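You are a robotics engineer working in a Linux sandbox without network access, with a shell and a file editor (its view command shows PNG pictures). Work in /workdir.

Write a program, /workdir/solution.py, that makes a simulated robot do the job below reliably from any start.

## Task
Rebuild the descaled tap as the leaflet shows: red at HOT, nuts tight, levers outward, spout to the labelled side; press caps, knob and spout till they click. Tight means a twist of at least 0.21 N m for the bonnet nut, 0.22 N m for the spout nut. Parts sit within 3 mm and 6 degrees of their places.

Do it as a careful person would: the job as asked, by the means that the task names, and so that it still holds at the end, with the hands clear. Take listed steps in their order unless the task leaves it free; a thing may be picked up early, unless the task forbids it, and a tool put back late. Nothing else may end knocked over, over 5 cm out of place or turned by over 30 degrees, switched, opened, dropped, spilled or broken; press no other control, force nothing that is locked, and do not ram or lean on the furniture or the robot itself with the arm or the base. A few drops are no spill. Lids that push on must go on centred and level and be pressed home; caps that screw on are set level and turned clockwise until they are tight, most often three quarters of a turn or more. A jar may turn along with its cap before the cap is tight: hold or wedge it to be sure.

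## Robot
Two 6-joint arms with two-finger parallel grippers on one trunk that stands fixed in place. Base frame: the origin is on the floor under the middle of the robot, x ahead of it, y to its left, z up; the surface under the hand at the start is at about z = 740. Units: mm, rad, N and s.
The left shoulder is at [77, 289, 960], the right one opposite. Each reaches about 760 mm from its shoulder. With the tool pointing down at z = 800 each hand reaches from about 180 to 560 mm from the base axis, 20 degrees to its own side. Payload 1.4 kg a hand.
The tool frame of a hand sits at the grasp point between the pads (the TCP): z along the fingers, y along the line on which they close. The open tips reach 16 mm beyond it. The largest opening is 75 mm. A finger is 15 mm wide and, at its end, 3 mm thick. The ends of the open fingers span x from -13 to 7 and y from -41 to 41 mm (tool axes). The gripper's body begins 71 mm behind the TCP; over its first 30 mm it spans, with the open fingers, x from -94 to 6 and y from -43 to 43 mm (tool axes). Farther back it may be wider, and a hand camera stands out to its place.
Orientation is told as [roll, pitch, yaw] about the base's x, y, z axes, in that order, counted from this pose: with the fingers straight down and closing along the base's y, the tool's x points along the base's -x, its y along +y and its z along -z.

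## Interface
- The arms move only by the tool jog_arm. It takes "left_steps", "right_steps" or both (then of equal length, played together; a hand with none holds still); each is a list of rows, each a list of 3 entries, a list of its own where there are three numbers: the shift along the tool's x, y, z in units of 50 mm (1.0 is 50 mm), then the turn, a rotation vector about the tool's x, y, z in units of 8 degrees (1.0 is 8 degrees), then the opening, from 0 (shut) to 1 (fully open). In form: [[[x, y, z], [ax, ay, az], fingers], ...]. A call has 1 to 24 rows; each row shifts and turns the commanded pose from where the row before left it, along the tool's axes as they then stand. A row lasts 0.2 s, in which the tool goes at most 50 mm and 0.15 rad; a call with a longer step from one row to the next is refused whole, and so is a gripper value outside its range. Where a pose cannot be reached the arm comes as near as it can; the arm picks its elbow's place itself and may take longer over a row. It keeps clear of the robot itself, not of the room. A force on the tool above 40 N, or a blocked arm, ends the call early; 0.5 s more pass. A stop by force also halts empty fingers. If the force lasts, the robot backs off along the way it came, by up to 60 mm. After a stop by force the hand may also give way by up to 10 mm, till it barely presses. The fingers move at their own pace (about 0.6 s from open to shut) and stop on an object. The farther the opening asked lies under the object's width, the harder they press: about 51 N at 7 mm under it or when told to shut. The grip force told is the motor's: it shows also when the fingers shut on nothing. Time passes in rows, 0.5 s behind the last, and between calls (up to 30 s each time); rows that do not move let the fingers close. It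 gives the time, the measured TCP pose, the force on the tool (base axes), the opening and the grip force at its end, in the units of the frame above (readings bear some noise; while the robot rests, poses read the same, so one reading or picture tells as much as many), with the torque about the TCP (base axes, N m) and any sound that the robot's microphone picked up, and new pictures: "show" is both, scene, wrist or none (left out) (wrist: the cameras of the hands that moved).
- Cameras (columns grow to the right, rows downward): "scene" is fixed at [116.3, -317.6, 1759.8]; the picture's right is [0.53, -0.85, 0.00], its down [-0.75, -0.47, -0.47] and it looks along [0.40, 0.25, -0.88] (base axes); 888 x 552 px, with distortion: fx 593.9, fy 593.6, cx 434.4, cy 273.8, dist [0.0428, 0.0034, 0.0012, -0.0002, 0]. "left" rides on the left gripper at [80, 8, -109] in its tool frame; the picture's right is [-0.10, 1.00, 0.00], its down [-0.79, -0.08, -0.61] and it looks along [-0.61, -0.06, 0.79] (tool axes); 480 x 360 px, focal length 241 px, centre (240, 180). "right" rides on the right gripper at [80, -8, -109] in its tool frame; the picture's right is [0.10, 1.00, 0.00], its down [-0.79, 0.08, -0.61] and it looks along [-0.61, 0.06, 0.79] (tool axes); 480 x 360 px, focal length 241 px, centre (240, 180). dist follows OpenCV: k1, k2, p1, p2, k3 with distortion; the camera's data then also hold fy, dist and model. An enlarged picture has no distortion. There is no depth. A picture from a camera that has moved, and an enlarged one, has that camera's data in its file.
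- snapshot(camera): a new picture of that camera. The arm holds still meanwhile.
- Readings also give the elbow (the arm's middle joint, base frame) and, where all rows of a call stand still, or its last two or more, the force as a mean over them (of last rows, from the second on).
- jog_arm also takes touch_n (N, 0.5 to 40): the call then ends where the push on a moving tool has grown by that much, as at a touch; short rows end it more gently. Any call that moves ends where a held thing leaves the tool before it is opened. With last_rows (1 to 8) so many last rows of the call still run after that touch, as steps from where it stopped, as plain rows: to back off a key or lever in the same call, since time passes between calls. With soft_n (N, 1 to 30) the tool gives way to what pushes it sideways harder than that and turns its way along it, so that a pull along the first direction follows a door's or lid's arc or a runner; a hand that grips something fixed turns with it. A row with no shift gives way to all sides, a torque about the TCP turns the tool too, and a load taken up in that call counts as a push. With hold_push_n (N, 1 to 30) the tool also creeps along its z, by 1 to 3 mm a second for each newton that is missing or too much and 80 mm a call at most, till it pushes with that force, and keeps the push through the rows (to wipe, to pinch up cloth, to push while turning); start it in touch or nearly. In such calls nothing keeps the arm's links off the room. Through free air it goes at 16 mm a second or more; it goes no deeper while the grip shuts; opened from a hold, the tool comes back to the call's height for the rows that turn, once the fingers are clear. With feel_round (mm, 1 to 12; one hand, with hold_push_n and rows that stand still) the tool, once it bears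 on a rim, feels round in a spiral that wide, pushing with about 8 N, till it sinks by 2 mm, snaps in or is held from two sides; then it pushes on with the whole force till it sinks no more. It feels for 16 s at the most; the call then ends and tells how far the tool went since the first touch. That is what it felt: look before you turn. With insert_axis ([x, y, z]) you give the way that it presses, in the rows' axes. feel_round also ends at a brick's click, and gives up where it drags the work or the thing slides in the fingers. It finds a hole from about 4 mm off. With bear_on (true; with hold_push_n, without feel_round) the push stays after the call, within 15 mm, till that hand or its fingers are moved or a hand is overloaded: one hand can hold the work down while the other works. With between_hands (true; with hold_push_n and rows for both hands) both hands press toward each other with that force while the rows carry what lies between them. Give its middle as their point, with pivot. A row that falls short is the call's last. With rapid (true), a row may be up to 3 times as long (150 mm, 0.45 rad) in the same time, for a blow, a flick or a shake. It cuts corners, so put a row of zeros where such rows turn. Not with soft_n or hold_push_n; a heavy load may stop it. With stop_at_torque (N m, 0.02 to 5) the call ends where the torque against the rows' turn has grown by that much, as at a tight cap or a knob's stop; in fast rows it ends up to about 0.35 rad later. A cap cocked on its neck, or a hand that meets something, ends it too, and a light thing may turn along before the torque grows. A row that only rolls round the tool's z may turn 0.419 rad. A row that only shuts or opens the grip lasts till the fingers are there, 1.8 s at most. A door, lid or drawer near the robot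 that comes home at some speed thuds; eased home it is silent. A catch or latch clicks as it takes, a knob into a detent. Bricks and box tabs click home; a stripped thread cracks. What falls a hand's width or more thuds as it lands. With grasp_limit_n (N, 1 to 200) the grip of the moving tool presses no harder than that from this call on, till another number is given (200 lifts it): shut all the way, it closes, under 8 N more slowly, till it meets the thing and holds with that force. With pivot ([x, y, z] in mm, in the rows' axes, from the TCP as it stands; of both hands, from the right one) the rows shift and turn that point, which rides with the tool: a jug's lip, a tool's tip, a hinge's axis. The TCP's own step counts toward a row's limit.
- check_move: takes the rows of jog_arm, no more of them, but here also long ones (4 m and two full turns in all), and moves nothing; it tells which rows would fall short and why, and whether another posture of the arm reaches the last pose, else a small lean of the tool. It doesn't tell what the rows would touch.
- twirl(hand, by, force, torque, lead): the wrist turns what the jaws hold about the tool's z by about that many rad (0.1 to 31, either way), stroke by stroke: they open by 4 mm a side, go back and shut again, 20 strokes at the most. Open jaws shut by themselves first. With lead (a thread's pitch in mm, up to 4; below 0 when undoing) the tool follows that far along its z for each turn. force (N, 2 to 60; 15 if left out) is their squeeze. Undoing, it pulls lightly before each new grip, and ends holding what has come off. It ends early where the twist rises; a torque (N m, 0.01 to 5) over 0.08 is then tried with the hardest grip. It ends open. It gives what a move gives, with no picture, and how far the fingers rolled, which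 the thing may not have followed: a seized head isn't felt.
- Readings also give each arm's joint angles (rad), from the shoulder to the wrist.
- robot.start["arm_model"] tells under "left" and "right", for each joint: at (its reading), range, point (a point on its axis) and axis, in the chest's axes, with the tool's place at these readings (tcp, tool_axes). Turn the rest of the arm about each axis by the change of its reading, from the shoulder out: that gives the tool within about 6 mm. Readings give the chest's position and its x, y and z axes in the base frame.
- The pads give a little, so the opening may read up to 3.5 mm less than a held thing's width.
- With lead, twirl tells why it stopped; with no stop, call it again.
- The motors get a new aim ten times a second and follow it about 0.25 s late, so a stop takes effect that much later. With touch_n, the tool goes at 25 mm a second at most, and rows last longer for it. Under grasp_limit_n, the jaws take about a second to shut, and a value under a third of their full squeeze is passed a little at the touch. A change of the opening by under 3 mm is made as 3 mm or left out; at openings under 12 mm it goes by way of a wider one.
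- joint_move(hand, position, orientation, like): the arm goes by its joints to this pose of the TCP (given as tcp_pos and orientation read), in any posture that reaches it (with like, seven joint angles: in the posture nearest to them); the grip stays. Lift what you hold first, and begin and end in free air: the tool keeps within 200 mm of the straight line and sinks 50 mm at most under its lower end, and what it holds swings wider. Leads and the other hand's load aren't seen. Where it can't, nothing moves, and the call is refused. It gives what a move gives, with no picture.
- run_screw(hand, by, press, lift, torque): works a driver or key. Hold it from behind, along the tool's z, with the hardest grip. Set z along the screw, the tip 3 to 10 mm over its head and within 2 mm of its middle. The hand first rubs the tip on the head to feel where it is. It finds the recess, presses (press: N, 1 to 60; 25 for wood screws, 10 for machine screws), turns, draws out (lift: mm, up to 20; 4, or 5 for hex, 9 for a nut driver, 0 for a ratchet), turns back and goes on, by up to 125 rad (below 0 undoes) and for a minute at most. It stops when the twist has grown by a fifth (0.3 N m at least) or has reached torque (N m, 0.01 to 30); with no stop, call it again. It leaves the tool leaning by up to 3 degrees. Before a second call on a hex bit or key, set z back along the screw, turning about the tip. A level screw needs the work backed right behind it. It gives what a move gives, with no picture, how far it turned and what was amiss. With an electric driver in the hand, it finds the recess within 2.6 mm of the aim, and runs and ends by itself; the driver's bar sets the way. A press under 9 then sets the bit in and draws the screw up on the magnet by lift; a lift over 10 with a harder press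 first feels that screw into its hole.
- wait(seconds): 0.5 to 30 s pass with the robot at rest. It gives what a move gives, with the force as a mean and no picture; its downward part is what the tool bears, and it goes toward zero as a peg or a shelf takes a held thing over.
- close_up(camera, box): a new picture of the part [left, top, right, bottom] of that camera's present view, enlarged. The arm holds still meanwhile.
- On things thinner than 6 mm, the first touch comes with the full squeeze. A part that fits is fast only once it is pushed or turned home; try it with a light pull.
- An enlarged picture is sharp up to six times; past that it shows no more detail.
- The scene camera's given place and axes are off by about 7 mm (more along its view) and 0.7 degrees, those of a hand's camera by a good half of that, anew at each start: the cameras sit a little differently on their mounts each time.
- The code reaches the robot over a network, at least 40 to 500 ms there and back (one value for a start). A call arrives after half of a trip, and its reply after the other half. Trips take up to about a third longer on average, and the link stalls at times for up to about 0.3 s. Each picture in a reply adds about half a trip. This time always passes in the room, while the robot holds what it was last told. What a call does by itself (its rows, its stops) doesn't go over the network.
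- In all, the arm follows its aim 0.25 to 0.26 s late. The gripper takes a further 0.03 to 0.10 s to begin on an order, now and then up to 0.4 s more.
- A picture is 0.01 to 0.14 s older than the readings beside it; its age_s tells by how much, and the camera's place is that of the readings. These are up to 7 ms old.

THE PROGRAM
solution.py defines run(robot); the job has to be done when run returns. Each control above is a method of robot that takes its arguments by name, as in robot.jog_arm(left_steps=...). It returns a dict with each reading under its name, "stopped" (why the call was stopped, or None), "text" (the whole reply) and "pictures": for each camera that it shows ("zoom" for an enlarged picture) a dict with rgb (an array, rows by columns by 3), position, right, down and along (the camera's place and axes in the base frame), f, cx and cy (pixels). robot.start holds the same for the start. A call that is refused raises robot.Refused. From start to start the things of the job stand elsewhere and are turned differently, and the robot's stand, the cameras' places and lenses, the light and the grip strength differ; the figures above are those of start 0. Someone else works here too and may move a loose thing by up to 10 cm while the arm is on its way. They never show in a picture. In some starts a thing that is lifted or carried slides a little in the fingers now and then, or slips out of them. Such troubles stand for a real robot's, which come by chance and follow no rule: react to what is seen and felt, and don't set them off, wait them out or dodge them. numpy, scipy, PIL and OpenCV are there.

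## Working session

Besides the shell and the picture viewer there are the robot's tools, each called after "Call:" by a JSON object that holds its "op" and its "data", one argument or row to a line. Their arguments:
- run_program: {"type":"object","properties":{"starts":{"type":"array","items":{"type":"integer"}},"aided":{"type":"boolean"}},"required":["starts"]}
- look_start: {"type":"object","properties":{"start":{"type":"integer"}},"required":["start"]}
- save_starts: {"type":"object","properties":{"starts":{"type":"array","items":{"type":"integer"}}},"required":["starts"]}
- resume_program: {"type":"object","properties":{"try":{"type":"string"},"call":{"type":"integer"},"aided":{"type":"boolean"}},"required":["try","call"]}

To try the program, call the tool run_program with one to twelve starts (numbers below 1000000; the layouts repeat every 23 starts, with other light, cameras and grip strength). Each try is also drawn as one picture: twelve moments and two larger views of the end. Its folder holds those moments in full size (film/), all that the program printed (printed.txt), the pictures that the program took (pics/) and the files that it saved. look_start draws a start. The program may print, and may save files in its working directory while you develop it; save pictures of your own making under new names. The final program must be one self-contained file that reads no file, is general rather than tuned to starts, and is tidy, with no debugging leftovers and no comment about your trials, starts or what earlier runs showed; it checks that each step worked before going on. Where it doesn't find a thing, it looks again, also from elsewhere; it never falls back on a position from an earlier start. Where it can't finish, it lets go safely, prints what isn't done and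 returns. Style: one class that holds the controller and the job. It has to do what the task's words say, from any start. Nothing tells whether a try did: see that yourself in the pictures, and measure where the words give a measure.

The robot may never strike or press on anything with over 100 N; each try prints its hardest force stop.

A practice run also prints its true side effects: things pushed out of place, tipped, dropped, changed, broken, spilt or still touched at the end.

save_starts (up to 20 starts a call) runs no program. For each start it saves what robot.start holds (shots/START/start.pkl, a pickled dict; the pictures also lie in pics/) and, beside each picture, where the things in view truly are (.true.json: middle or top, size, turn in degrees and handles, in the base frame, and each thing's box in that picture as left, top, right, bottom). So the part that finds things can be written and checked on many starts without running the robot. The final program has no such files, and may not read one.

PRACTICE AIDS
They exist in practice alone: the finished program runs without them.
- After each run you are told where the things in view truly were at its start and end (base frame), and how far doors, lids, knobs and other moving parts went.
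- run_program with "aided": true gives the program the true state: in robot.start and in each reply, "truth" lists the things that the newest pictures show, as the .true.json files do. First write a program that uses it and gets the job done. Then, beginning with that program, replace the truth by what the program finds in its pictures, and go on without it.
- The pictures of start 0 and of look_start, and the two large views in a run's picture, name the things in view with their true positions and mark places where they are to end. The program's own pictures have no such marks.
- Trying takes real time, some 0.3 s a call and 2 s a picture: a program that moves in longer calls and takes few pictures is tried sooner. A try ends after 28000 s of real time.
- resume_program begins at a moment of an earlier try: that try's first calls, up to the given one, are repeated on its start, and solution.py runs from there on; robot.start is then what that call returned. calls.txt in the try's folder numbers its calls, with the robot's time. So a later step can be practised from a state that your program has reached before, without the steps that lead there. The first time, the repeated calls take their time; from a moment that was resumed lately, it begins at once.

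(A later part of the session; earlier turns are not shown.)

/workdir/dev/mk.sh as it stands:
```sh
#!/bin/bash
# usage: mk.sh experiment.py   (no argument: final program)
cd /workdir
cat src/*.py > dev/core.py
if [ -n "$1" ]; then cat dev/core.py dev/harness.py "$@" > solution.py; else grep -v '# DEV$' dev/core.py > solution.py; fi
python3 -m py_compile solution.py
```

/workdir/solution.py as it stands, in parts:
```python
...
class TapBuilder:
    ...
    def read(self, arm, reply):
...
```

```bash
cd /workdir && dev/mk.sh && python3 -c "import ast;ast.parse(open('solution.py').read())" && wc -l solution.py && grep -n "DEV\|open(\|pickle" solution.py | head; awk 'length>120' solution.py | wc -l; cat src/r_job.py
```

```text
2319 solution.py
0

    # --------------------------------------------------------------------------------------------------------- the job

    def prepare(self):
        self.find_tap()
        for arm in self.right, self.left:
            self.calibrate_from_above(arm)
        self.hot_side = 1 if self.hot_side >= 0 else -1
        self.find_lost()
        for arm in self.left, self.right:
            self.calibrate_close_by(arm)
        save(self, 'cal')  # DEV

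    def seat(self, name, post):
        side = post * self.hot_side
        place = [GUIDE if name in ('rod', 'knob') else 0, side * SIDE_POST, KINDS[name].seat]
        return self.tap.pose @ frame(place, turn((np.pi if name == 'spout' else side * np.pi / 2) * UP))

    def choose(self, name, colour, seat):
        """Of the loose parts of a kind, the one that is easiest to take to a seat; None if none can be found."""
        parts = [part for part in self.parts if (part.name, part.colour) == (name, colour)]
        if not any(part.state == 'loose' for part in parts):
            self.find_lost()
        parts = [part for part in parts if part.state == 'loose']
        if not parts:
            return None
        seating = self.grips(parts[0], seat, True)

        def effort(part):
            return np.inf if tipping(part.pose) else self.best_carry(self.grips(part, part.pose), seating)[0]

        chosen = min(parts, key=lambda part: (effort(part), part.pose[0, 3]))
        chosen.seat = seat
        return chosen

    def best_grip(self, part, pose):
        """The arm and the tool's pose that are best for working on a part on its post."""
        grips = self.grips(part, pose, True)
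        if not grips:
            raise Setback('no grip reaches it')
        return min(grips.values(), key=lambda grip: grip[0])[1:]

    def fetch(self, part):
        """Gets a part into a hand with a grip that suits its seat, by way of stops on the table if need be."""
        for _ in range(6):
            if part.state == 'lost':
                raise Setback('it cannot be found')
            if part.state == 'loose':
                taking, route = self.plan(part)
                if not route:
                    self.drag(part)
                    continue
                print('##', part.name, route[0].name, 'relay' if route[2] is not None else '', 'tipped', tipping(part.pose), part.tried[-1], 'yaw', round(bearing(taking[:3, 1]) / DEG - 90), round(bearing(route[1][:3, 1]) / DEG - 90), 'call', self.robot.n)  # DEV
                self.grasp(route[0], part, taking)
                part.route, part.on_post, part.jammed = route, False, False
                self.lift(route[0], 25)
            arm, leaving, stop = part.route
            if stop is None:
                return
            self.put_down(arm, stop, leaving)
            part.tried = []
        raise Setback('no grip reaches it')

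    def regrasp(self, part):
        """Takes hold of a part again that stands on its post."""
        arm, grip = self.best_grip(part, part.pose)
        slack = wrap(bearing(grip[:3, 1]) - bearing(part.pose[:3, 0]), STROKE) if part.name == 'bonnet nut' else 0
        self.grasp(arm, part, spin(-(slack % STROKE), part.pose[:3, 3]) @ grip)
        part.route, part.jammed = (arm, grip, None), False
        self.stand_by(self.other(arm))

    def unhook(self, part):
        """Takes a part that hangs askew on its post back to the table."""
        grips = self.turning_grips(part, part.pose)
        if not grips:
            raise Setback('no grip reaches it')
        _, arm, grip = min(grips.values(), key=lambda grip: grip[0])
        self.grasp(arm, part, grip)
        part.on_post = False
        self.lift(arm)
        self.check_grip(arm)
        self.set_aside(arm)

    def mount(self, part):
        """Takes a part on from wherever it is to its seat."""
        seat, nut = part.seat, 'nut' in part.name
        if part.on_post and tipping(part.pose):
            self.unhook(part)
        if part.on_post and (part.name == 'spout' or not (nut or part.jammed)):
            return self.see_home(part.route[0], part)
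        if part.on_post and (self.clicked or self.height(part) < (3.5 if nut else 1.8)):
            self.regrasp(part)
        else:
            self.fetch(part)
        arm, grip, _ = part.route
        if not part.on_post:
            try:
                self.insert(arm, grip)
            finally:
                part.seat = seat
        if nut:
            if self.height(part) > 12:
                self.lower(arm, 7)
            if self.sight_held(arm, 7) > 3.5:
                self.dip(arm, self.height(part) - 3)
                self.sight_held(arm, 7)
            self.screw(arm, grip)
        else:
            if part.name not in SOFT and not self.clicked:
                self.bring_home(arm)
            self.let_go(arm, part.pose)
        save(self, 'h%d' % self.robot.n)  # DEV
        self.see_home(arm, part)

    def set_aside(self, arm):
        """Stands the held part on a free spot."""
        part = arm.held
        part.pose = self.tool(arm) @ part.grip
        spot = self.free_spots(part)[0][0]
        self.put_down(arm, resting(spot), shifted(self.tool(arm), spot - part.pose[:3, 3]))

    def recover(self, part, afresh):
        """After a setback, gets the hands clear and finds out where the part is.  Afresh, it is not kept in hand, and
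        if it was never taken up, it is looked for anew."""
        if afresh and part.state == 'loose' and not part.on_post:
            part.state = 'lost'
        for arm in self.arms:
            arm.in_step = False
            if arm.held and not self.is_gripping(arm, arm.held):
                part.pose, part.solids = self.tool(arm) @ part.grip, SHAPES[part.name]
                part.state, arm.held = 'lost', None
            if arm.held and part.on_post:
                self.let_go(arm, self.tool(arm) @ part.grip)
            elif arm.post is None:
                if not arm.held:
                    self.set_fingers(arm, max(arm.width, part.kind.opening))
                clear = shifted(self.tool(arm), 40 * UP if arm.held else self.way_out(part, self.tool(arm)))
                self.move(arm, self.raised(arm, clear, 0), 6)
            if arm.held and afresh and part.name not in RACKED:
                self.set_aside(arm)
        last = part.pose[:3, 3]
        if part.state != 'held' and part.route and norm((last - part.seat[:3, 3])[:2]) < 30:
            for arm in sorted(self.arms, key=lambda arm: arm.post is not None):
                self.stand_by(arm)
            part.pose = part.seat
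            part.on_post = (self.sight_placed(self.right, part, 60)
                            or part.name == 'washer' and self.sight_washer(self.right, part))
            part.state = 'loose' if part.on_post else 'lost'
        if part.state == 'lost':
            part.on_post, part.pose = False, frame(last)
            self.find_lost(last)
            if norm(part.pose[:3, 3] - last) > 15:
                part.tried = []

    def fit(self, name, colour, post):
        """Does one step of the leaflet."""
        part, self.clicked = None, False
        if name == 'spout':
            self.parts[-1].state = 'lost'
        for attempt in range(ATTEMPTS):
            try:
                if part:
                    self.recover(part, attempt % 2 == 0)
                if not part or not (part.state == 'held' or part.on_post):
                    part = self.choose(name, colour, self.seat(name, post))
                if not part:
                    break
                self.mount(part)
            except Setback as setback:
                print(f'{name}: {setback}')
                save(self, 'f%d' % self.robot.n)  # DEV
                continue
            part.state = 'fitted'
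            if name not in (*HANDLES, 'rod', 'spout'):
                part.pose = part.seat
            return
        raise Setback(f'the {name} could not be fitted')

    def withdraw(self, arm):
        """Leaves what a hand still holds on its post or on the table, and takes the hand away."""
        arm.in_step, part = False, arm.held
        if part and (part.on_post or not self.is_gripping(arm, part)):
            self.let_go(arm, self.tool(arm) @ part.grip)
        elif part:
            self.set_aside(arm)
        elif arm.post is None:
            self.set_fingers(arm, min(arm.width + 16, 75))
        self.park(arm)

    def run(self):
        steps, askew = list(STEPS), []
        try:
            self.prepare()
            while steps:
                self.fit(*steps[0])
                steps.pop(0)
                askew = self.straighten()
                save(self, str(len(STEPS) - len(steps) - 1))  # DEV
        except Setback as setback:
            print(f'Stopped: {setback}.')
        for arm in sorted(self.arms, key=lambda arm: arm.post is not None):
            try:
                self.withdraw(arm)
            except Setback as setback:
                print(f'The {arm.name} hand could not be taken away: {setback}.')
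        undone = [f'fit the {colour} {name}' if colour else f'fit a {name}' for name, colour, _ in steps]
        undone += [f'straighten a {name}' for name in askew]
        print('Not done: ' + ', '.join(undone) + '.' if undone else 'The tap is rebuilt.')
```

Call:
{"op": "run_program", "data": {
  "starts": [12,13]
}}

```text
start 12: the program ran to its end; ended at 4274 s after 1960 calls; force stops 0; side effects: none; picture: runs/063_start12/film.png
truly, at the start (base frame, mm): trim ring middle [376.0, -214.0, 744.0], turned -91.0 degrees; trim ring middle [379.0, -340.0, 744.0], turned -91.0 degrees; trim ring middle [381.0, -412.0, 744.0], turned -109.0 degrees; seat washer middle [467.0, 215.0, 745.0], turned -110.0 degrees; red cartridge middle [585.0, 220.0, 791.0], turned -90.0 degrees; valve bell middle [461.0, -310.0, 761.0], turned -76.0 degrees; tap lever middle [582.0, -331.0, 746.0], turned -95.0 degrees; seat washer middle [421.0, 198.0, 745.0], turned -72.0 degrees; blue cartridge middle [585.0, 275.0, 791.0], turned -90.0 degrees; valve bell middle [466.0, -405.0, 761.0], turned -100.0 degrees; tap lever middle [629.0, -463.0, 746.0], turned -107.0 degrees; spout seal middle [373.0, 29.0, 745.0], turned -89.0 degrees; lift rod middle [585.0, 165.0, 785.0], turned -90.0 degrees; bonnet nut middle [450.0, 61.0, 747.0], turned -70.0 degrees; red index cap middle [528.0, -346.0, 746.0], turned -66.0 degrees; bonnet nut middle [402.0, 276.0, 747.0], turned -98.0 degrees
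truly, at the end (base frame, mm): trim ring middle [520.0, -24.0, 794.0], turned -54.0 degrees; trim ring middle [520.0, -100.0, 794.0], turned -87.0 degrees; trim ring middle [520.0, -176.0, 794.0], turned -75.0 degrees; valve bell middle [519.0, -24.0, 819.0], turned -42.0 degrees; tap lever middle [520.0, -202.0, 846.0], turned -90.0 degrees; valve bell middle [520.0, -176.0, 819.0], turned -67.0 degrees; tap lever middle [520.0, 2.0, 846.0], turned 90.0 degrees; lift rod middle [553.0, -100.0, 835.0], turned -100.0 degrees; bonnet nut middle [520.0, -24.0, 821.0], turned -87.0 degrees; red index cap middle [520.0, -24.0, 860.0], turned -30.0 degrees; blue index cap middle [520.0, -176.0, 860.0], turned -90.0 degrees; spout nut middle [520.0, -100.0, 818.0], turned -1.0 degrees; swan neck spout middle [473.0, -100.0, 894.0], turned -90.0 degrees; rod knob middle [553.0, -100.0, 882.0], turned -74.0 degrees
seal: it does not go home
seal: the fingers missed it
washer: it is not where it was
bonnet nut: it is not where it was
bonnet nut: it is not where it was
bonnet nut: it does not go on
cap: it cannot be seen in the hand
spout: the fingers missed it
spout: the fingers missed it
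spout: the fingers missed it
The tap is rebuilt.

start 13: the program ran to its end; ended at 1138 s after 624 calls; force stops 0; side effects: none; picture: runs/063_start13/film.png
truly, at the start (base frame, mm): trim ring middle [368.0, -276.0, 744.0], turned -93.0 degrees; trim ring middle [382.0, -343.0, 744.0], turned -91.0 degrees; trim ring middle [373.0, -430.0, 744.0], turned -86.0 degrees; seat washer middle [416.0, 29.0, 745.0], turned -69.0 degrees; red cartridge middle [585.0, 220.0, 791.0], turned -90.0 degrees; valve bell middle [464.0, -325.0, 761.0], turned -96.0 degrees; tap lever middle [641.0, -289.0, 746.0], turned -63.0 degrees; seat washer middle [435.0, 231.0, 745.0], turned -67.0 degrees; blue cartridge middle [585.0, 275.0, 791.0], turned -90.0 degrees; valve bell middle [460.0, -399.0, 761.0], turned -94.0 degrees; tap lever middle [608.0, -413.0, 746.0], turned -94.0 degrees; spout seal middle [366.0, 39.0, 745.0], turned -115.0 degrees; lift rod middle [585.0, 165.0, 785.0], turned -90.0 degrees; bonnet nut middle [505.0, 178.0, 747.0], turned -94.0 degrees; red index cap middle [578.0, -322.0, 746.0], turned -76.0 degrees; bonnet nut middle [464.0, 287.0, 747.0], turned -89.0 degrees
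truly, at the end (base frame, mm): trim ring middle [519.0, -176.0, 794.0], turned -83.0 degrees; trim ring middle [520.0, -100.0, 794.0], turned -74.0 degrees; trim ring middle [520.0, -24.0, 794.0], turned -32.0 degrees; seat washer middle [520.0, -24.0, 804.0], turned -57.0 degrees; red cartridge middle [585.0, 220.0, 791.0], turned -90.0 degrees; valve bell middle [464.0, -325.0, 761.0], turned -96.0 degrees; tap lever middle [641.0, -289.0, 746.0], turned -63.0 degrees; seat washer middle [435.0, 231.0, 745.0], turned -67.0 degrees; blue cartridge middle [585.0, 275.0, 791.0], turned -90.0 degrees; valve bell middle [460.0, -399.0, 761.0], turned -94.0 degrees; tap lever middle [608.0, -413.0, 746.0], turned -94.0 degrees; spout seal middle [520.0, -100.0, 811.0], turned -150.0 degrees; lift rod middle [585.0, 165.0, 785.0], turned -90.0 degrees; bonnet nut middle [505.0, 178.0, 747.0], turned -94.0 degrees; red index cap middle [578.0, -322.0, 746.0], turned -76.0 degrees; bonnet nut middle [464.0, 287.0, 747.0], turned -89.0 degrees
seal: it does not go home
washer: it does not go home
washer: the fingers missed it
washer: it is not where it was
washer: it is not where it was
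washer: it is not where it was
washer: the fingers missed it
washer: the fingers missed it
Stopped: the washer could not be fitted.
Not done: fit a washer, fit a washer, fit the red cartridge, fit the blue cartridge, fit a bonnet nut, fit a bonnet nut, fit a spout nut, fit a bell, fit a bell, fit a lever, fit a lever, fit the red cap, fit the blue cap, fit a rod, fit a knob, fit a spout.
```

```bash
cd /workdir && ls runs && ls runs/063_start13 && cat runs/063_start13/printed.txt && wc -l src/*.py && cat dev/mk.sh
```

```text
057_start100
057_start101
057_start102
057_start103
057_start92
057_start93
057_start94
057_start95
057_start96
057_start97
057_start98
057_start99
059_start115
059_start116
059_start117
059_start118
059_start119
059_start120
059_start121
059_start122
059_start123
059_start124
059_start125
059_start126
060_start123
061_start115
061_start116
061_start118
061_start120
061_start122
061_start126
062_start138
062_start139
062_start140
062_start141
062_start142
062_start143
062_start144
062_start145
062_start146
062_start147
062_start148
062_start149
063_start12
063_start13
calls.txt
film
film.png
pics
printed.txt
solution.py
seal: it does not go home
washer: it does not go home
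washer: the fingers missed it
washer: it is not where it was
washer: it is not where it was
washer: it is not where it was
washer: the fingers missed it
washer: the fingers missed it
Stopped: the washer could not be fitted.
Not done: fit a washer, fit a washer, fit the red cartridge, fit the blue cartridge, fit a bonnet nut, fit a bonnet nut, fit a spout nut, fit a bell, fit a bell, fit a lever, fit a lever, fit the red cap, fit the blue cap, fit a rod, fit a knob, fit a spout.
   119 src/a_head.py
   331 src/b_solids.py
    25 src/b_tap.py
    46 src/b_uparts.py
    69 src/b_vkinds.py
    47 src/c_const.py
   247 src/m_motion.py
    98 src/n_see.py
   275 src/p_plan.py
   237 src/p_survey.py
   506 src/q_handle.py
    73 src/q_screw.py
    74 src/q_swing.py
   208 src/r_job.py
     4 src/z_run.py
  2359 total
#!/bin/bash
# usage: mk.sh experiment.py   (no argument: final program)
cd /workdir
cat src/*.py > dev/core.py
if [ -n "$1" ]; then cat dev/core.py dev/harness.py "$@" > solution.py; else grep -v '# DEV$' dev/core.py > solution.py; fi
python3 -m py_compile solution.py
```

View /workdir/runs/063_start13/film.png

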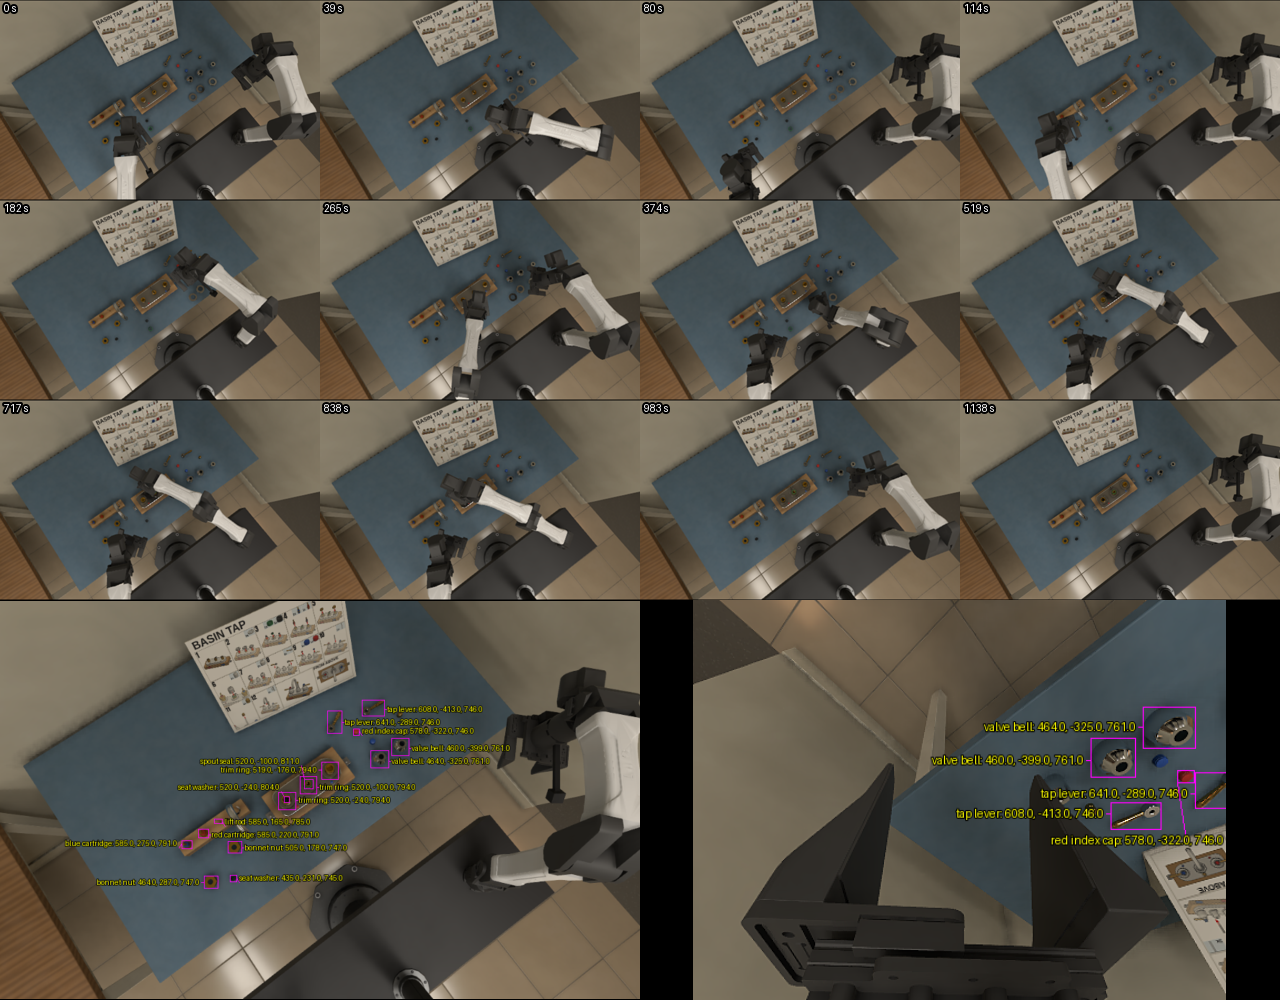

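```bash
cd /workdir && cat src/q_handle.py
```

```text
    # ------------------------------------------------------------------------------------------------------- measuring

    @staticmethod
    def extent(body):
        """The middle of a body, in its own frame, and the span that shows all of it."""
        points = skin(placed(body.solids))
        return (points.min(0) + points.max(0)) / 2, norm(np.ptp(points, axis=0)) + 22

    @staticmethod
    def height(part):
        return part.pose[2, 3] - part.seat[2, 3]

    @staticmethod
    def off_centre(part):
        return norm((part.pose - part.seat)[:2, 3])

    @staticmethod
    def turned(part):
        return wrap(bearing(part.pose[:3, 0]) - bearing(part.seat[:3, 0]))

    def match(self, views, part, grid, turns, spread, others):
        """Finds a part in the views among the shifts and turns, and fits it.  Returns the matched share.  The spout is
        placed by its foot alone."""
        body = placed(part.solids[:1] if part.name == 'spout' else part.solids, part.pose)
        middle = self.extent(body)[0]
        blur = max(1.5, 0.4 * pixels_per_mm(views[0], apply(body.pose, middle)))
        body.pose = search(views, body, grid, turns, blur, others)[1]
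        share = refine(views, body, middle, spread, others)
        part.pose = body.pose
        self.note('match', views, [part], others, share)  # DEV
        return share

    @staticmethod
    def find_bow(views, spout, others):
        """Swings the spout's pose round its riser to where its bow shows.  Returns how well it does."""
        for reach, step, blur in (180, 2.5, 3), (3, 0.5, 1.5):
            bow = placed(spout.solids[2:], spout.pose)
            grid = shifts(both_ways(UP, 4, 0.8), both_ways(spout.pose[:3, 0], 1.6, 0.8))
            score, swung = search(views, bow, grid, both_ways(spout.pose[:3, 2], reach * DEG, step * DEG), blur, others)
            spout.pose = frame(spout.pose[:3, 3], swung[:3, :3])
        print('    bow', round(score, 2), round(bearing(spout.pose[:3, 0]) / DEG, 1))  # DEV
        return score

    def surroundings(self, part):
        """What may hide a standing part.  The rack is taken as a little lower, lest it seem to hide what it holds."""
        return self.grippers() + [placed(body.solids, shifted(body.pose, -5 * UP)) if body is self.rack else body
                                  for body in self.bodies(part)]

    def sight_loose(self, arm, part, reach, least=0.55):
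        """Measures a part at rest with a hand's camera.  Returns whether it is within reach mm of where it was.
        Tall parts are seen from the side."""
        before, (middle, span), grid = part.pose, self.extent(part), level_grid(reach, 0.8)
        period = 2 * np.pi if tipping(before) % 180 else part.kind.period
        turns = both_ways(UP, min(period / 2, reach * DEG), 4 * DEG)
        lean = 0.02 if part.name == 'rod' or part.on_post else 0.001
        spread = [5, 5, 0.2 * reach, lean, lean, 0.1 if period else 1e-4]
        if part.name in ('rod', 'spout'):
            grid = shifts(both_ways(self.tool(arm)[:3, 1], reach, 0.4), both_ways(UP, reach / 2, 0.4))
        if part.name == 'rod':
            middle, span = part.kind.hold, 70
        elif part.name == 'spout':
            middle, span, turns, spread = STUB * UP, 50, UNTURNED, [0.3, 0.3, 0.3, 1e-4, 1e-4, 1e-4]
        view = self.look(arm, apply(before, middle), span + 2 * reach)
        if self.match([view], part, grid, turns, spread, self.surroundings(part)) > least:
            return True
        part.pose = before
        return False

    def register(self, view, at):
        """Corrects the pose of an enlarged view by what is fast on the tap so far.  It tries shifts across the view
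        first and, if these match poorly, also small turns and shifts along it."""
        fixed, others = self.landmarks()
        edges, (right, down, along) = outline(view, fixed, others), view.pose[:3, :3].T
        if len(edges) < 30:
            return
        grid, blur = shifts(both_ways(right, 8, 0.4), both_ways(down, 8, 0.4)), max(1.5, 0.3 * pixels_per_mm(view, at))
        steps = [np.r_[4 * a * along, 0.02 * (b * right + c * down)] for a, b, c in product((0, -1, 1), repeat=3)]
        fits = []
        for starts in steps[:1], steps[1:]:
            motions = np.vstack([grid @ motion(step, at) for step in starts]).reshape(len(starts), -1, 4, 4)
            scores = np.array([rate(view, edges[::len(edges) // 250 + 1], each, blur) for each in motions])
            for best in np.argsort(-scores.max(1))[:3]:
                fits.append(align([(view, edges)], at, [3, 3, 3, 0.01, 0.01, 0.01], (4, 3, 2, 1.5),
                                  motions[best, scores[best].argmax()]))
            if fits[0][2] > 0.76:
                break
        view.pose = inverse(max(fits, key=lambda fit: fit[2])[0]) @ view.pose
        self.note('register', [view], fixed, others, max(fit[2] for fit in fits))  # DEV

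    def locate_tool(self, arm, at, span):
        """Notes where a tool truly is, by what its camera shows of the tap round a point.  Returns that view."""
        view = self.look(arm, at, span)
        self.register(view, at)
        arm.seen = view.pose @ inverse(arm.mount)
        return view

    @staticmethod
    def sights(part):
        return [(apply(part.pose, [x, 0, z]), span) for x, z, span in part.kind.sights]

    def look_from_both(self, arm, part):
        """Views of a part at the tap from both hands, and what may hide it in them."""
        views, (first, *rest) = [], self.sights(part)
        for eye in arm, self.other(arm):
            views.append(self.locate_tool(eye, *first))
            for sight in rest:
                views.append(self.look(eye, *sight))
                views[-1].pose = views[-2].pose
        return views, [placed(fingers(eye.width), eye.seen) for eye in self.arms] + self.bodies(part)

    def sight_held(self, arm, reach):
        """Measures, from both hands, where the held part is over the tap.  Returns how high it is over its seat."""
        part, tool = arm.held, self.tool(arm)
        self.check_grip(arm)
        part.pose = tool @ part.grip
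        views, others = self.look_from_both(arm, part)
        spread, fits = [2, 2, 2, 0.02, 0.02, 0.05 if part.kind.period else 1e-4], []
        yaws = both_ways(UP, 2 * reach * DEG * (part.name == 'lever'), 3 * DEG)
        for reach, turns in (reach, yaws), (12, both_ways(tool[:3, 1], 24 * DEG, 6 * DEG)):
            part.pose = arm.seen @ part.grip
            limits = zip(tool[:3, :3].T, (reach, 2, reach))
            grid = shifts(*(both_ways(axis, limit, max(0.5, limit / 16)) for axis, limit in limits))
            share = self.match(views, part, grid, turns, spread, others)
            between = np.linalg.norm((apply(inverse(arm.seen), skin(part)) - PAD)[:, ::2], axis=1).min() < 8
            fits.append((between * share - 0.05 * len(fits), part.pose))
            if fits[0][0] > 0.72:
                break
        share, pose = max(fits, key=lambda fit: fit[0])
        print('    held', 'cam', difference(tool, arm.seen)[:3], 'grip change', difference(arm.seen @ part.grip, pose) * [1, 1, 1, 57, 57, 57], np.array([f[0] for f in fits]))  # DEV
        if share >= 0.45:
            part.grip = inverse(arm.seen) @ pose
        part.pose = arm.seen @ part.grip
        if share < 0.45:
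            raise Setback('it cannot be seen in the hand')
        return self.height(part)

    def sight_placed(self, arm, part, reach):
        """Measures, from both hands, a part that is on its post, within reach mm of the height at which it is thought
        to be.  Returns whether it was seen there."""
        views, others = self.look_from_both(arm, part)
        spread, fits = [1, 1, 2, 0.06, 0.06, 0.05 if part.kind.period else 1e-4], [(0.68, part.pose)]
        highest = part.kind.gates[0] - part.kind.seat
        heights = np.unique(np.clip(self.height(part) + both_ways(1, reach, 5), 0, highest))
        guesses = [part.pose] + [shifted(part.seat, height * UP) for height in heights]
        turns, grid = np.vstack([TIPPED, 1.7 * TIPPED[1:]]), shifts(both_ways(UP, 3, 0.5))
        if part.name == 'seal':
            guesses += [part.seat @ spin(yaw * DEG) @ HOOKED for yaw in range(0, 360, 20)]
            turns = np.vstack([turns, 2.8 * TIPPED[1:]])
        elif part.name == 'bonnet nut':
            turns = both_ways(UP, 30 * DEG, 5 * DEG)
        elif part.name == 'lever':
            guesses, turns = [part.seat @ DROOP, part.seat, part.pose], both_ways(UP, 90 * DEG, 2 * DEG)
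        elif part.name == 'rod':
            turns = level_grid(4.9, 1.2)[:, :3, 3] * DEG
        elif part.name == 'knob':
            turns, grid = UNTURNED, shifts(*(both_ways(axis, 6, 0.6) for axis in np.eye(3)))
        elif part.name == 'spout':
            guesses, turns, spread = guesses[1:], UNTURNED, [0.3, 0.3, 2, 0.005, 0.005, 1e-4]
        for guess in guesses:
            part.pose = guess
            share = self.match(views, part, grid, turns, spread, others)
            if -2 < self.height(part) < highest + 3 and self.off_centre(part) < 9:
                fits.append((share - 0.1 * (part.name in SOFT), part.pose))
                if share > 0.87:
                    break
        share, part.pose = max(fits, key=lambda fit: fit[0])
        print('    placed', difference(part.seat, part.pose) * [1, 1, 1, 57, 57, 57], np.array([f[0] for f in fits[1:]] + [0]))  # DEV
        return share > fits[0][0] and (part.name != 'spout' or self.find_bow(views, part, others) > 0.3)

    def sight_washer(self, arm, part):
        """Looks down into a post.  Returns whether grey rubber shows at its bottom, with bare brass above."""
        at = self.over_seat(part, 75)[:3, 3]
        outward = unit((at - arm.points[0]) * [1, 1, 0])
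        over = frame(at - 10 * outward + 125 * UP, leaning(20 * DEG, bearing(outward)))
        self.travel(arm, self.raised(arm, over, 0))
        view = self.locate_tool(arm, at, 60)

        def warmth_of(*circles):
            points = apply(part.seat, np.vstack([circle(r, z)[:, :3] for r, z in circles]))
            return warmth(view, points[~hidden(points, view.pose[:3, 3], [self.tap])])

        rim, wall, bottom = warmth_of((11.3, 24.1)), warmth_of((8.6, 15), (8.6, 18)), warmth_of((5.5, 10), (6.5, 10))
        print('    washer', rim, wall, bottom, view.pose[:3, 3] - at)  # DEV
        self.note('bore', [view], [placed(part.solids, part.seat)], [self.tap], bottom)  # DEV
        return bottom < 0.35 * rim < wall

    def tip_height(self, arm):
        """How high the fingertips are, as the hand's camera sees it."""
        self.locate_tool(arm, apply(self.tool(arm), FINGERTIP) - 10 * UP, 100)
        return apply(arm.seen, FINGERTIP)[2]

    def sight_heading(self, arm, spout):
        """How far the spout, held by the foot of its bow, is turned counterclockwise from its place."""
        view, across = self.locate_tool(arm, *self.sights(spout)[-1]), spout.seat[:3, 1]
        aside = (apply(arm.seen, FINGERTIP) - spout.seat[:3, 3]) @ across
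        foot = spout.seat[:3, 3] + aside * across + self.height(spout) * UP
        bow = placed(spout.solids[2:], frame(foot, turn((bearing(arm.seen[:3, 1]) + np.pi / 2) * UP)))
        score, spout.pose = search([view], bow, shifts(both_ways(UP, 3, 1)), both_ways(UP, 12 * DEG, 0.5 * DEG), 1.5,
                                   [placed(fingers(arm.width), arm.seen)])
        spout.pose = frame(foot, (spout.pose if score > 0.25 else bow.pose)[:3, :3])
        print('    heading', round(score, 2), round(aside, 1), round(self.turned(spout) / DEG, 1))  # DEV
        return self.turned(spout)

    # -------------------------------------------------------------------------------------------------------- handling

    def other(self, arm):
        return self.left if arm is self.right else self.right

    @staticmethod
    def way_out(part, tool):
        """The shift by which open fingers leave a part: upward, but not through the spout's bow."""
        return -65 * tool[:3, 2] if part.name == 'spout' else 40 * UP

    @staticmethod
    def is_gripping(arm, part):
        return max((part.jaws.pinch or part.jaws.width) - 6, 1.5) < arm.width < part.jaws.width + 9 and arm.grip > 1

    def check_grip(self, arm):
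        if not self.is_gripping(arm, arm.held):
            raise Setback('it has slipped')

    def grasp(self, arm, part, grip):
        """Shuts the fingers on a part with the tool at grip, following the part to where it is seen."""
        relative, out, jaws = inverse(part.pose) @ grip, self.way_out(part, grip), self.jaws(part, part.pose, grip)
        self.make_room(arm, grip[:3, 3])
        arm.in_step, arm.opening, part.jaws = False, jaws.opening, jaws
        self.travel(arm, shifted(grip, out))
        for distance, reach in (1, 16), (0.35, 5), (0.07, 3):
            if distance < 1:
                self.expect(self.move(arm, shifted(part.pose @ relative, distance * out), 6))
            if not self.sight_loose(arm, part, reach, 0.55 if distance == 1 else 0.45):
                part.state = 'lost'
                raise Setback('it is not where it was')
            print('    take', distance, part.pose[:3, 3], difference(part.pose @ relative, self.tool(arm)) * [1, 1, 1, 57, 57, 57])  # DEV
        self.settle(arm, part.pose @ relative, FINGERTIP, (1.0, 1.0, 0.7), 10)
        print('    settled', difference(part.pose @ relative, self.tool(arm)) * [1, 1, 1, 57, 57, 57])  # DEV
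        self.set_fingers(arm, jaws.pinch, grasp_limit_n=part.kind.squeeze)
        print('    width', arm.width, arm.grip)  # DEV
        if not self.is_gripping(arm, part):
            raise Setback('the fingers missed it')
        if jaws.pinch:
            part.solids = [squashed(SHAPES[part.name][0], (arm.width + 0.6) / jaws.width)]
            part.pose = part.pose @ spin(bearing(self.tool(arm)[:3, 1] @ part.pose[:3, :3]) - np.pi / 2)
        part.grip = inverse(self.tool(arm)) @ part.pose
        part.grip[1, 3] -= apply(part.grip, jaws.hold)[1]
        part.sag = WEIGHTS.get(part.name, 0) * self.jacobian(arm, part.pose[:3, 3])[2] / STIFFNESS
        part.state, arm.held = 'held', part

    def lift(self, arm, height=40):
        self.expect(self.move(arm, self.raised(arm, shifted(self.tool(arm), height * UP), 0), 6))

    @staticmethod
    def carrying(arm, pose, grip):
        """The tool's pose that brings the held part to a pose; a round part is turned to suit the planned grip."""
        tool = pose @ inverse(arm.held.grip)
        return tool if arm.held.kind.keyed else spin(bearing(grip[:3, 1]) - bearing(tool[:3, 1]), pose[:3, 3]) @ tool

    def let_go(self, arm, pose):
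        """Leaves the held part at a pose.  Rubber is let spring back between the fingers."""
        part = arm.held
        self.ease(arm)
        for opening in np.arange(arm.opening + 3.1, part.jaws.width + 4, 3.1) if part.jaws.pinch else ():
            self.set_fingers(arm, opening)
        self.set_fingers(arm, part.jaws.opening)
        part.pose, part.solids, part.state, arm.held = pose, SHAPES[part.name], 'loose', None
        self.expect(self.move(arm, self.raised(arm, shifted(self.tool(arm), self.way_out(part, self.tool(arm))), 0), 7))

    def put_down(self, arm, stop, grip):
        """Sets the held part on the table, with the tool turned as in the planned grip."""
        part = arm.held
        points = np.vstack([skin(placed(part.solids, grip @ part.grip)), apply(grip, TIP_CORNERS) - 1.5 * UP])
        tool = shifted(grip, (TABLE - points[:, 2].min()) * UP)
        self.make_room(arm, stop[:3, 3])
        self.carry(arm, shifted(tool, 25 * UP))
        self.expect(self.move(arm, shifted(tool, 4 * UP), 6))
        aim = self.loaded(arm, self.lines(arm, [shifted(tool, -UP)], 10)[-1], 0.5, stop[:3, 3])
        self.expect(self.send(arm, [(arm.aim + aim) / 2, aim, aim, aim]))
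        pose = self.tool(arm) @ part.grip
        yaw = bearing(pose[:3, 2] if tipping(stop) else pose[:3, 0])
        self.let_go(arm, resting(np.r_[pose[:2, 3], stop[2, 3]], yaw, tipping(stop)))

    def plan_drag(self, part, top):
        """How to draw a part nearer by its top: the arm, the tool's pose, the pull, and the shift by which the hand
        leaves.  Under an overhang, the hand leans sideways and leaves along its fingers."""
        obstacles, options = self.obstacles(part), []
        tree, shares = cKDTree(obstacles[:, :2]), np.linspace(0, 1, 5)[:, None]
        for arm, tilt, swing, roll, aside in product(self.arms, (20, 32, 44, 50), (0, -20, 20, -40, 40), (0, -45, 45),
                                                     range(-60, 61, 20)):
            heading = bearing(top - arm.points[0])
            pose = frame(top, leaning(tilt * DEG, heading + swing * DEG) @ turn(roll * DEG * AHEAD)) @ frame(-FINGERTIP)
            pull, out = -65 * turn((heading + aside * DEG) * UP)[:, 0], -120 * pose[:3, 2] if roll else 35 * UP
            room = min(tree.query((top + shares[1:] * pull)[:, :2])[0].min(), 35)
            awkward = (abs(aside) + abs(swing) + tilt / 2 + 3 * abs(roll) + norm(top - arm.points[0])) / 10
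            options.append((room - awkward, arm, pose, pull, out))
        for _, arm, pose, pull, out in best_first(options):
            way = np.vstack([shares * out, out + 160 * shares[1:] * UP])
            gaps = (self.gap(shifted(pose, by), obstacles, 0, 0) for by in [*way, *(shares * pull), *(way + pull)])
            if self.solve(arm, shifted(pose, 8 * UP)) is not None and all(gap > 2 for gap in gaps):
                return arm, pose, pull, out
        raise Setback('no grip reaches it')

    def drag(self, part):
        """Draws a part that no grip reaches toward an arm, with the fingertips on its top."""
        if tipping(part.pose) % 180 or part.name in RACKED:
            raise Setback('no grip reaches it')
        points = skin(placed(part.solids[:1], part.pose))
        top = np.r_[points[:, :2].mean(0), points[:, 2].max()]
        arm, pose, pull, out = self.plan_drag(part, top)
        relative, arm.opening = inverse(part.pose) @ pose, 0
        self.make_room(arm, top)
        self.travel(arm, self.raised(arm, shifted(pose, out), 0))
        if self.sight_loose(arm, part, 16):
            pose = part.pose @ relative
            self.expect(self.move(arm, self.raised(arm, shifted(pose, 6 * UP), 0), 5))
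            path = self.lines(arm, [shifted(pose, share * pull) for share in np.linspace(0.02, 1, 6)], 5)
            aims = [self.led(arm, q, q - before) - 5 * self.jacobian(arm, top, q)[2] / STIFFNESS
                    for before, q in zip([arm.q, *path], path)]
            self.send(arm, aims + aims[-1:])
            self.ease(arm)
            self.lift(arm, 12)
            self.expect(self.move(arm, self.raised(arm, shifted(self.tool(arm), out), 0), 7))
        part.state = 'lost'
        self.find_lost(top + pull)

    # --------------------------------------------------------------------------------------------------------- fitting

    @staticmethod
    def over_seat(part, height):
        """A part's pose over its seat, with its bottom at a height over the table."""
        return shifted(part.seat, (height - part.kind.seat) * UP)

    def line_up(self, arm, gate):
        """Brings the held part to just over a gate, so that a dip of the shoulder takes it straight in or, if it is
        rubber, squarely onto it.  Once it is on its post, that may keep it from getting there."""
        part = arm.held
        target = gate + (1 if part.name in SOFT else -1)
        for attempt in range(3 if part.on_post else 12):
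            dip = self.jacobian(arm, part.pose[:3, 3])[:3, SHOULDER]
            height = part.pose[2, 3] - TABLE - gate
            near = 1 < height < HOVER + 3
            goal = shifted(self.over_seat(part, target), (gate + (height if near else HOVER) - target) * dip / dip[2])
            step = difference(part.pose, self.carrying(arm, goal, self.tool(arm)) @ part.grip)
            print('    line_up', gate, 'h %.1f' % height, step * [1, 1, 1, 57, 57, 57])  # DEV
            askew = norm(step[3:]) > (2 + 0.2 * attempt) * DEG
            if near and not askew and norm(step[:2]) < part.kind.play + 0.07 * attempt:
                return
            point = (self.tool(arm) @ part.grip)[:3, 3]
            if askew or norm(step[:2]) > 4 or step[2] < -5 or height < 1.5:
                tool = motion(step, point) @ self.tool(arm)
                from_above = [shifted(tool, max(8, -step[2]) * UP), shifted(tool, UP)]
                self.expect(self.follow(arm, self.lines(arm, from_above, 4)))
            else:
                tool = shifted(self.tool(arm), 0.85 * step[:3])
            self.settle(arm, tool, part.grip[:3, 3], (0.4, 0.4, 2.0), 5)
            self.sight_held(arm, 3)
        if not part.on_post:
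            raise Setback('it does not line up')

    def aim_at_rod(self, arm, knob):
        """The rod has play in its guide, so the knob goes to where the rod is seen."""
        rod = next(part for part in self.parts if part.name == 'rod')
        if not self.sight_placed(arm, rod, 0):
            raise Setback('the rod cannot be seen')
        knob.seat = frame([*apply(rod.pose, 90 * UP)[:2], knob.seat[2, 3]])

    def insert(self, arm, grip):
        """Takes the held part through its gates.  Pinched rubber does not fit: it is set down squarely on its post."""
        part, self.clicked = arm.held, False
        self.carry(arm, self.carrying(arm, self.over_seat(part, part.kind.gates[0] + 14), grip))
        self.stand_by(self.other(arm))
        self.sight_held(arm, 8)
        for gate in part.kind.gates:
            depth = min(part.kind.entry, gate - part.kind.seat)
            for attempt in range(5):
                if part.name == 'knob':
                    self.aim_at_rod(arm, part)
                self.line_up(arm, gate)
                self.dip(arm, part.pose[2, 3] - TABLE - gate + depth)
                if part.name in SOFT:
                    self.ease(arm)
                self.sight_held(arm, 7)
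                print('    gate', gate, 'at %.1f' % (part.pose[2, 3] - TABLE - gate), difference(part.seat, part.pose) * [1, 1, 0, 57, 57, 0])  # DEV
                entered = part.pose[2, 3] - TABLE < gate - np.clip(0.4 * depth, 1, 2) or self.clicked
                if entered or part.name in SOFT and self.off_centre(part) < 0.7 + 0.15 * attempt:
                    break
                self.lift(arm, 12)
                self.sight_held(arm, 5)
            else:
                raise Setback('it does not go on')
            part.on_post = True

    def lower(self, arm, height):
        """Lets the held part slide down its post till it is at a height over its seat."""
        part = arm.held
        self.expect(self.move(arm, shifted(self.tool(arm), part.seat[:3, 3] + height * UP - part.pose[:3, 3]), 4))
        part.pose = shifted(part.pose, (height - self.height(part)) * UP)

    def approach(self, arm, part, pose, out):
        """Takes the tool to a pose near a part on the tap, from a shift away, correcting it by what its camera sees."""
        self.stand_by(self.other(arm))
        self.travel(arm, self.raised(arm, shifted(pose, out), 0))
        for share in 0.4, 0, 0:
            self.locate_tool(arm, *self.sights(part)[-1])
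            goal = self.tool(arm) @ inverse(arm.seen) @ shifted(pose, share * out)
            print('    approach', share, difference(self.tool(arm), goal) * [1, 1, 1, 57, 57, 57])  # DEV
            if norm((goal - self.tool(arm))[:3, 3]) > 6:
                self.expect(self.move(arm, goal, 6))
            else:
                self.settle(arm, goal, FINGERTIP, (0.6, 0.6, 2.0), 6, 0.5 * DEG)

    def press_spout(self, part):
        """Takes the spout by the foot of its bow, from above, swings it into line, and presses it home.  It cannot be
        turned once it has clicked."""
        arm, point = self.right, apply(part.seat, (STUB + RISER + self.height(part)) * UP)
        pose = frame(point + 7 * part.seat[:3, 0], leaning(22 * DEG, bearing(-part.seat[:3, 0]))) @ frame(-FINGERTIP)
        arm.opening = 60
        self.approach(arm, part, spin(np.clip(self.turned(part), -STROKE / 2, STROKE / 2), point) @ pose, 70 * UP)
        try:
            self.set_fingers(arm, 0, grasp_limit_n=part.kind.squeeze)
            print('    width', arm.width, difference(pose, self.tool(arm)) * [1, 1, 1, 57, 57, 57])  # DEV
            if not self.is_gripping(arm, part):
                raise Setback('the fingers missed it')
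            for attempt in range(6):
                if self.clicked or abs(self.sight_heading(arm, part)) < (0.7 + 0.15 * attempt) * DEG:
                    break
                self.twist(arm, self.tool(arm), point, 0, self.turned(part), 0)
            self.bear_down(arm, point, lambda: self.clicked, PUSHES[-2], True)
        finally:
            self.ease(arm)
            self.set_fingers(arm, 60)
            self.move(arm, self.raised(arm, shifted(self.tool(arm), 70 * UP), 0), 7)
        self.stand_by(arm)

    def bring_home(self, arm):
        """Presses the held part down its post into its seat.  The spout is only lowered: it is not in line yet."""
        part, clicking = arm.held, arm.held.name in CLICKING

        def home():
            return self.clicked or self.sight_held(arm, 7) < 0.8 and not clicking

        if self.height(part) > 9 and part.name not in PUSHED:
            self.lower(arm, 4 if clicking else 1)
        if part.name != 'spout':
            self.bear_down(arm, part.pose[:3, 3], home, PUSHES[-2] if part.name in PUSHED else 11, clicking)

    def push_home(self, arm, part, limit):
        """Presses a part that stands on its post down with the fingertips.  A seal that sits askew would wedge, so it
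        is only pressed on its high side, till it is level."""
        (opening, top), low_side = PUSHED[part.name], unit(part.pose[:3, 2] * [1, 1, 0])
        askew = part.name == 'seal' and lean_of(part.pose) > ASKEW

        def spot():
            return apply(part.pose, top * UP + askew * 11 * unit(part.pose[2, :3] * [1, 1, 0]))

        def home():
            if askew:
                return not self.sight_placed(arm, part, 0) or part.pose[:3, 2] @ low_side < 3 * DEG
            part.pose = shifted(part.seat, min(self.height(part), self.tip_height(arm) - part.seat[2, 3] - top) * UP)
            print('      tip at %.1f' % self.height(part))  # DEV
            return self.clicked or self.height(part) < 0.3 and part.name not in CLICKING

        arm.opening, point = 0 if askew else opening, spot()
        turned = (leaning(tilt, bearing(point - arm.points[0])) for tilt in part.kind.tilts)
        poses = [frame(point + 10 * UP, rotation) @ frame(-FINGERTIP) for rotation in turned]
        strains = [self.strain(arm, [pose, shifted(pose, -25 * UP)], np.zeros((1, 3)), part.kind) for pose in poses]
        over = poses[np.argmin(np.maximum(strains, 1))]
        self.travel(arm, shifted(over, 15 * UP))
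        self.expect(self.move(arm, over, 5))
        for attempt in range(7):
            if not self.sight_placed(arm, part, 0):
                return
            ahead, dip = 0 if askew else self.height(part) / 4, self.jacobian(arm, point)[:3, SHOULDER]
            step = spot() - apply(arm.seen, FINGERTIP) - ahead * UP
            aside = step - step[2] * dip / dip[2]
            print('    aim', aside, step[2])  # DEV
            if norm(aside) < 0.7 + 0.15 * attempt or attempt == 6:
                break
            self.settle(arm, shifted(self.tool(arm), 0.8 * aside), FINGERTIP, (0.4, 0.4, 2.0), 5)
        self.dip(arm, -step[2] - ahead - 1)
        self.bear_down(arm, point, home, limit, part.name in CLICKING)
        self.ease(arm)
        self.lift(arm, 25)

    def see_home(self, arm, part):
        """Checks that a part which was let go of is in its seat, and presses it home if it is not.  A part that is
        down and has had two pushes of full force without a sound must have clicked unheard."""
        for attempt in range(8):
            if part.name == 'washer' and self.sight_washer(arm, part):
                return
            if not self.sight_placed(arm, part, 15):
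                self.stand_by(arm)
                if not self.sight_placed(arm, part, 60):
                    part.state = 'lost'
                    raise Setback('it is not on its post')
            down = self.height(part) < 1.8 and lean_of(part.pose) < (8 if part.name == 'lever' else 5) * DEG
            if down and (self.clicked or attempt >= 2 or part.name not in CLICKING):
                return
            if part.name == 'spout':
                self.press_spout(part)
            elif part.name in PUSHED and not tipping(part.pose):
                self.push_home(arm, part, 8 + 3 * attempt if lean_of(part.pose) > ASKEW else PUSHES[-1])
            else:
                break
        part.jammed = True
        raise Setback('it does not go home')
```

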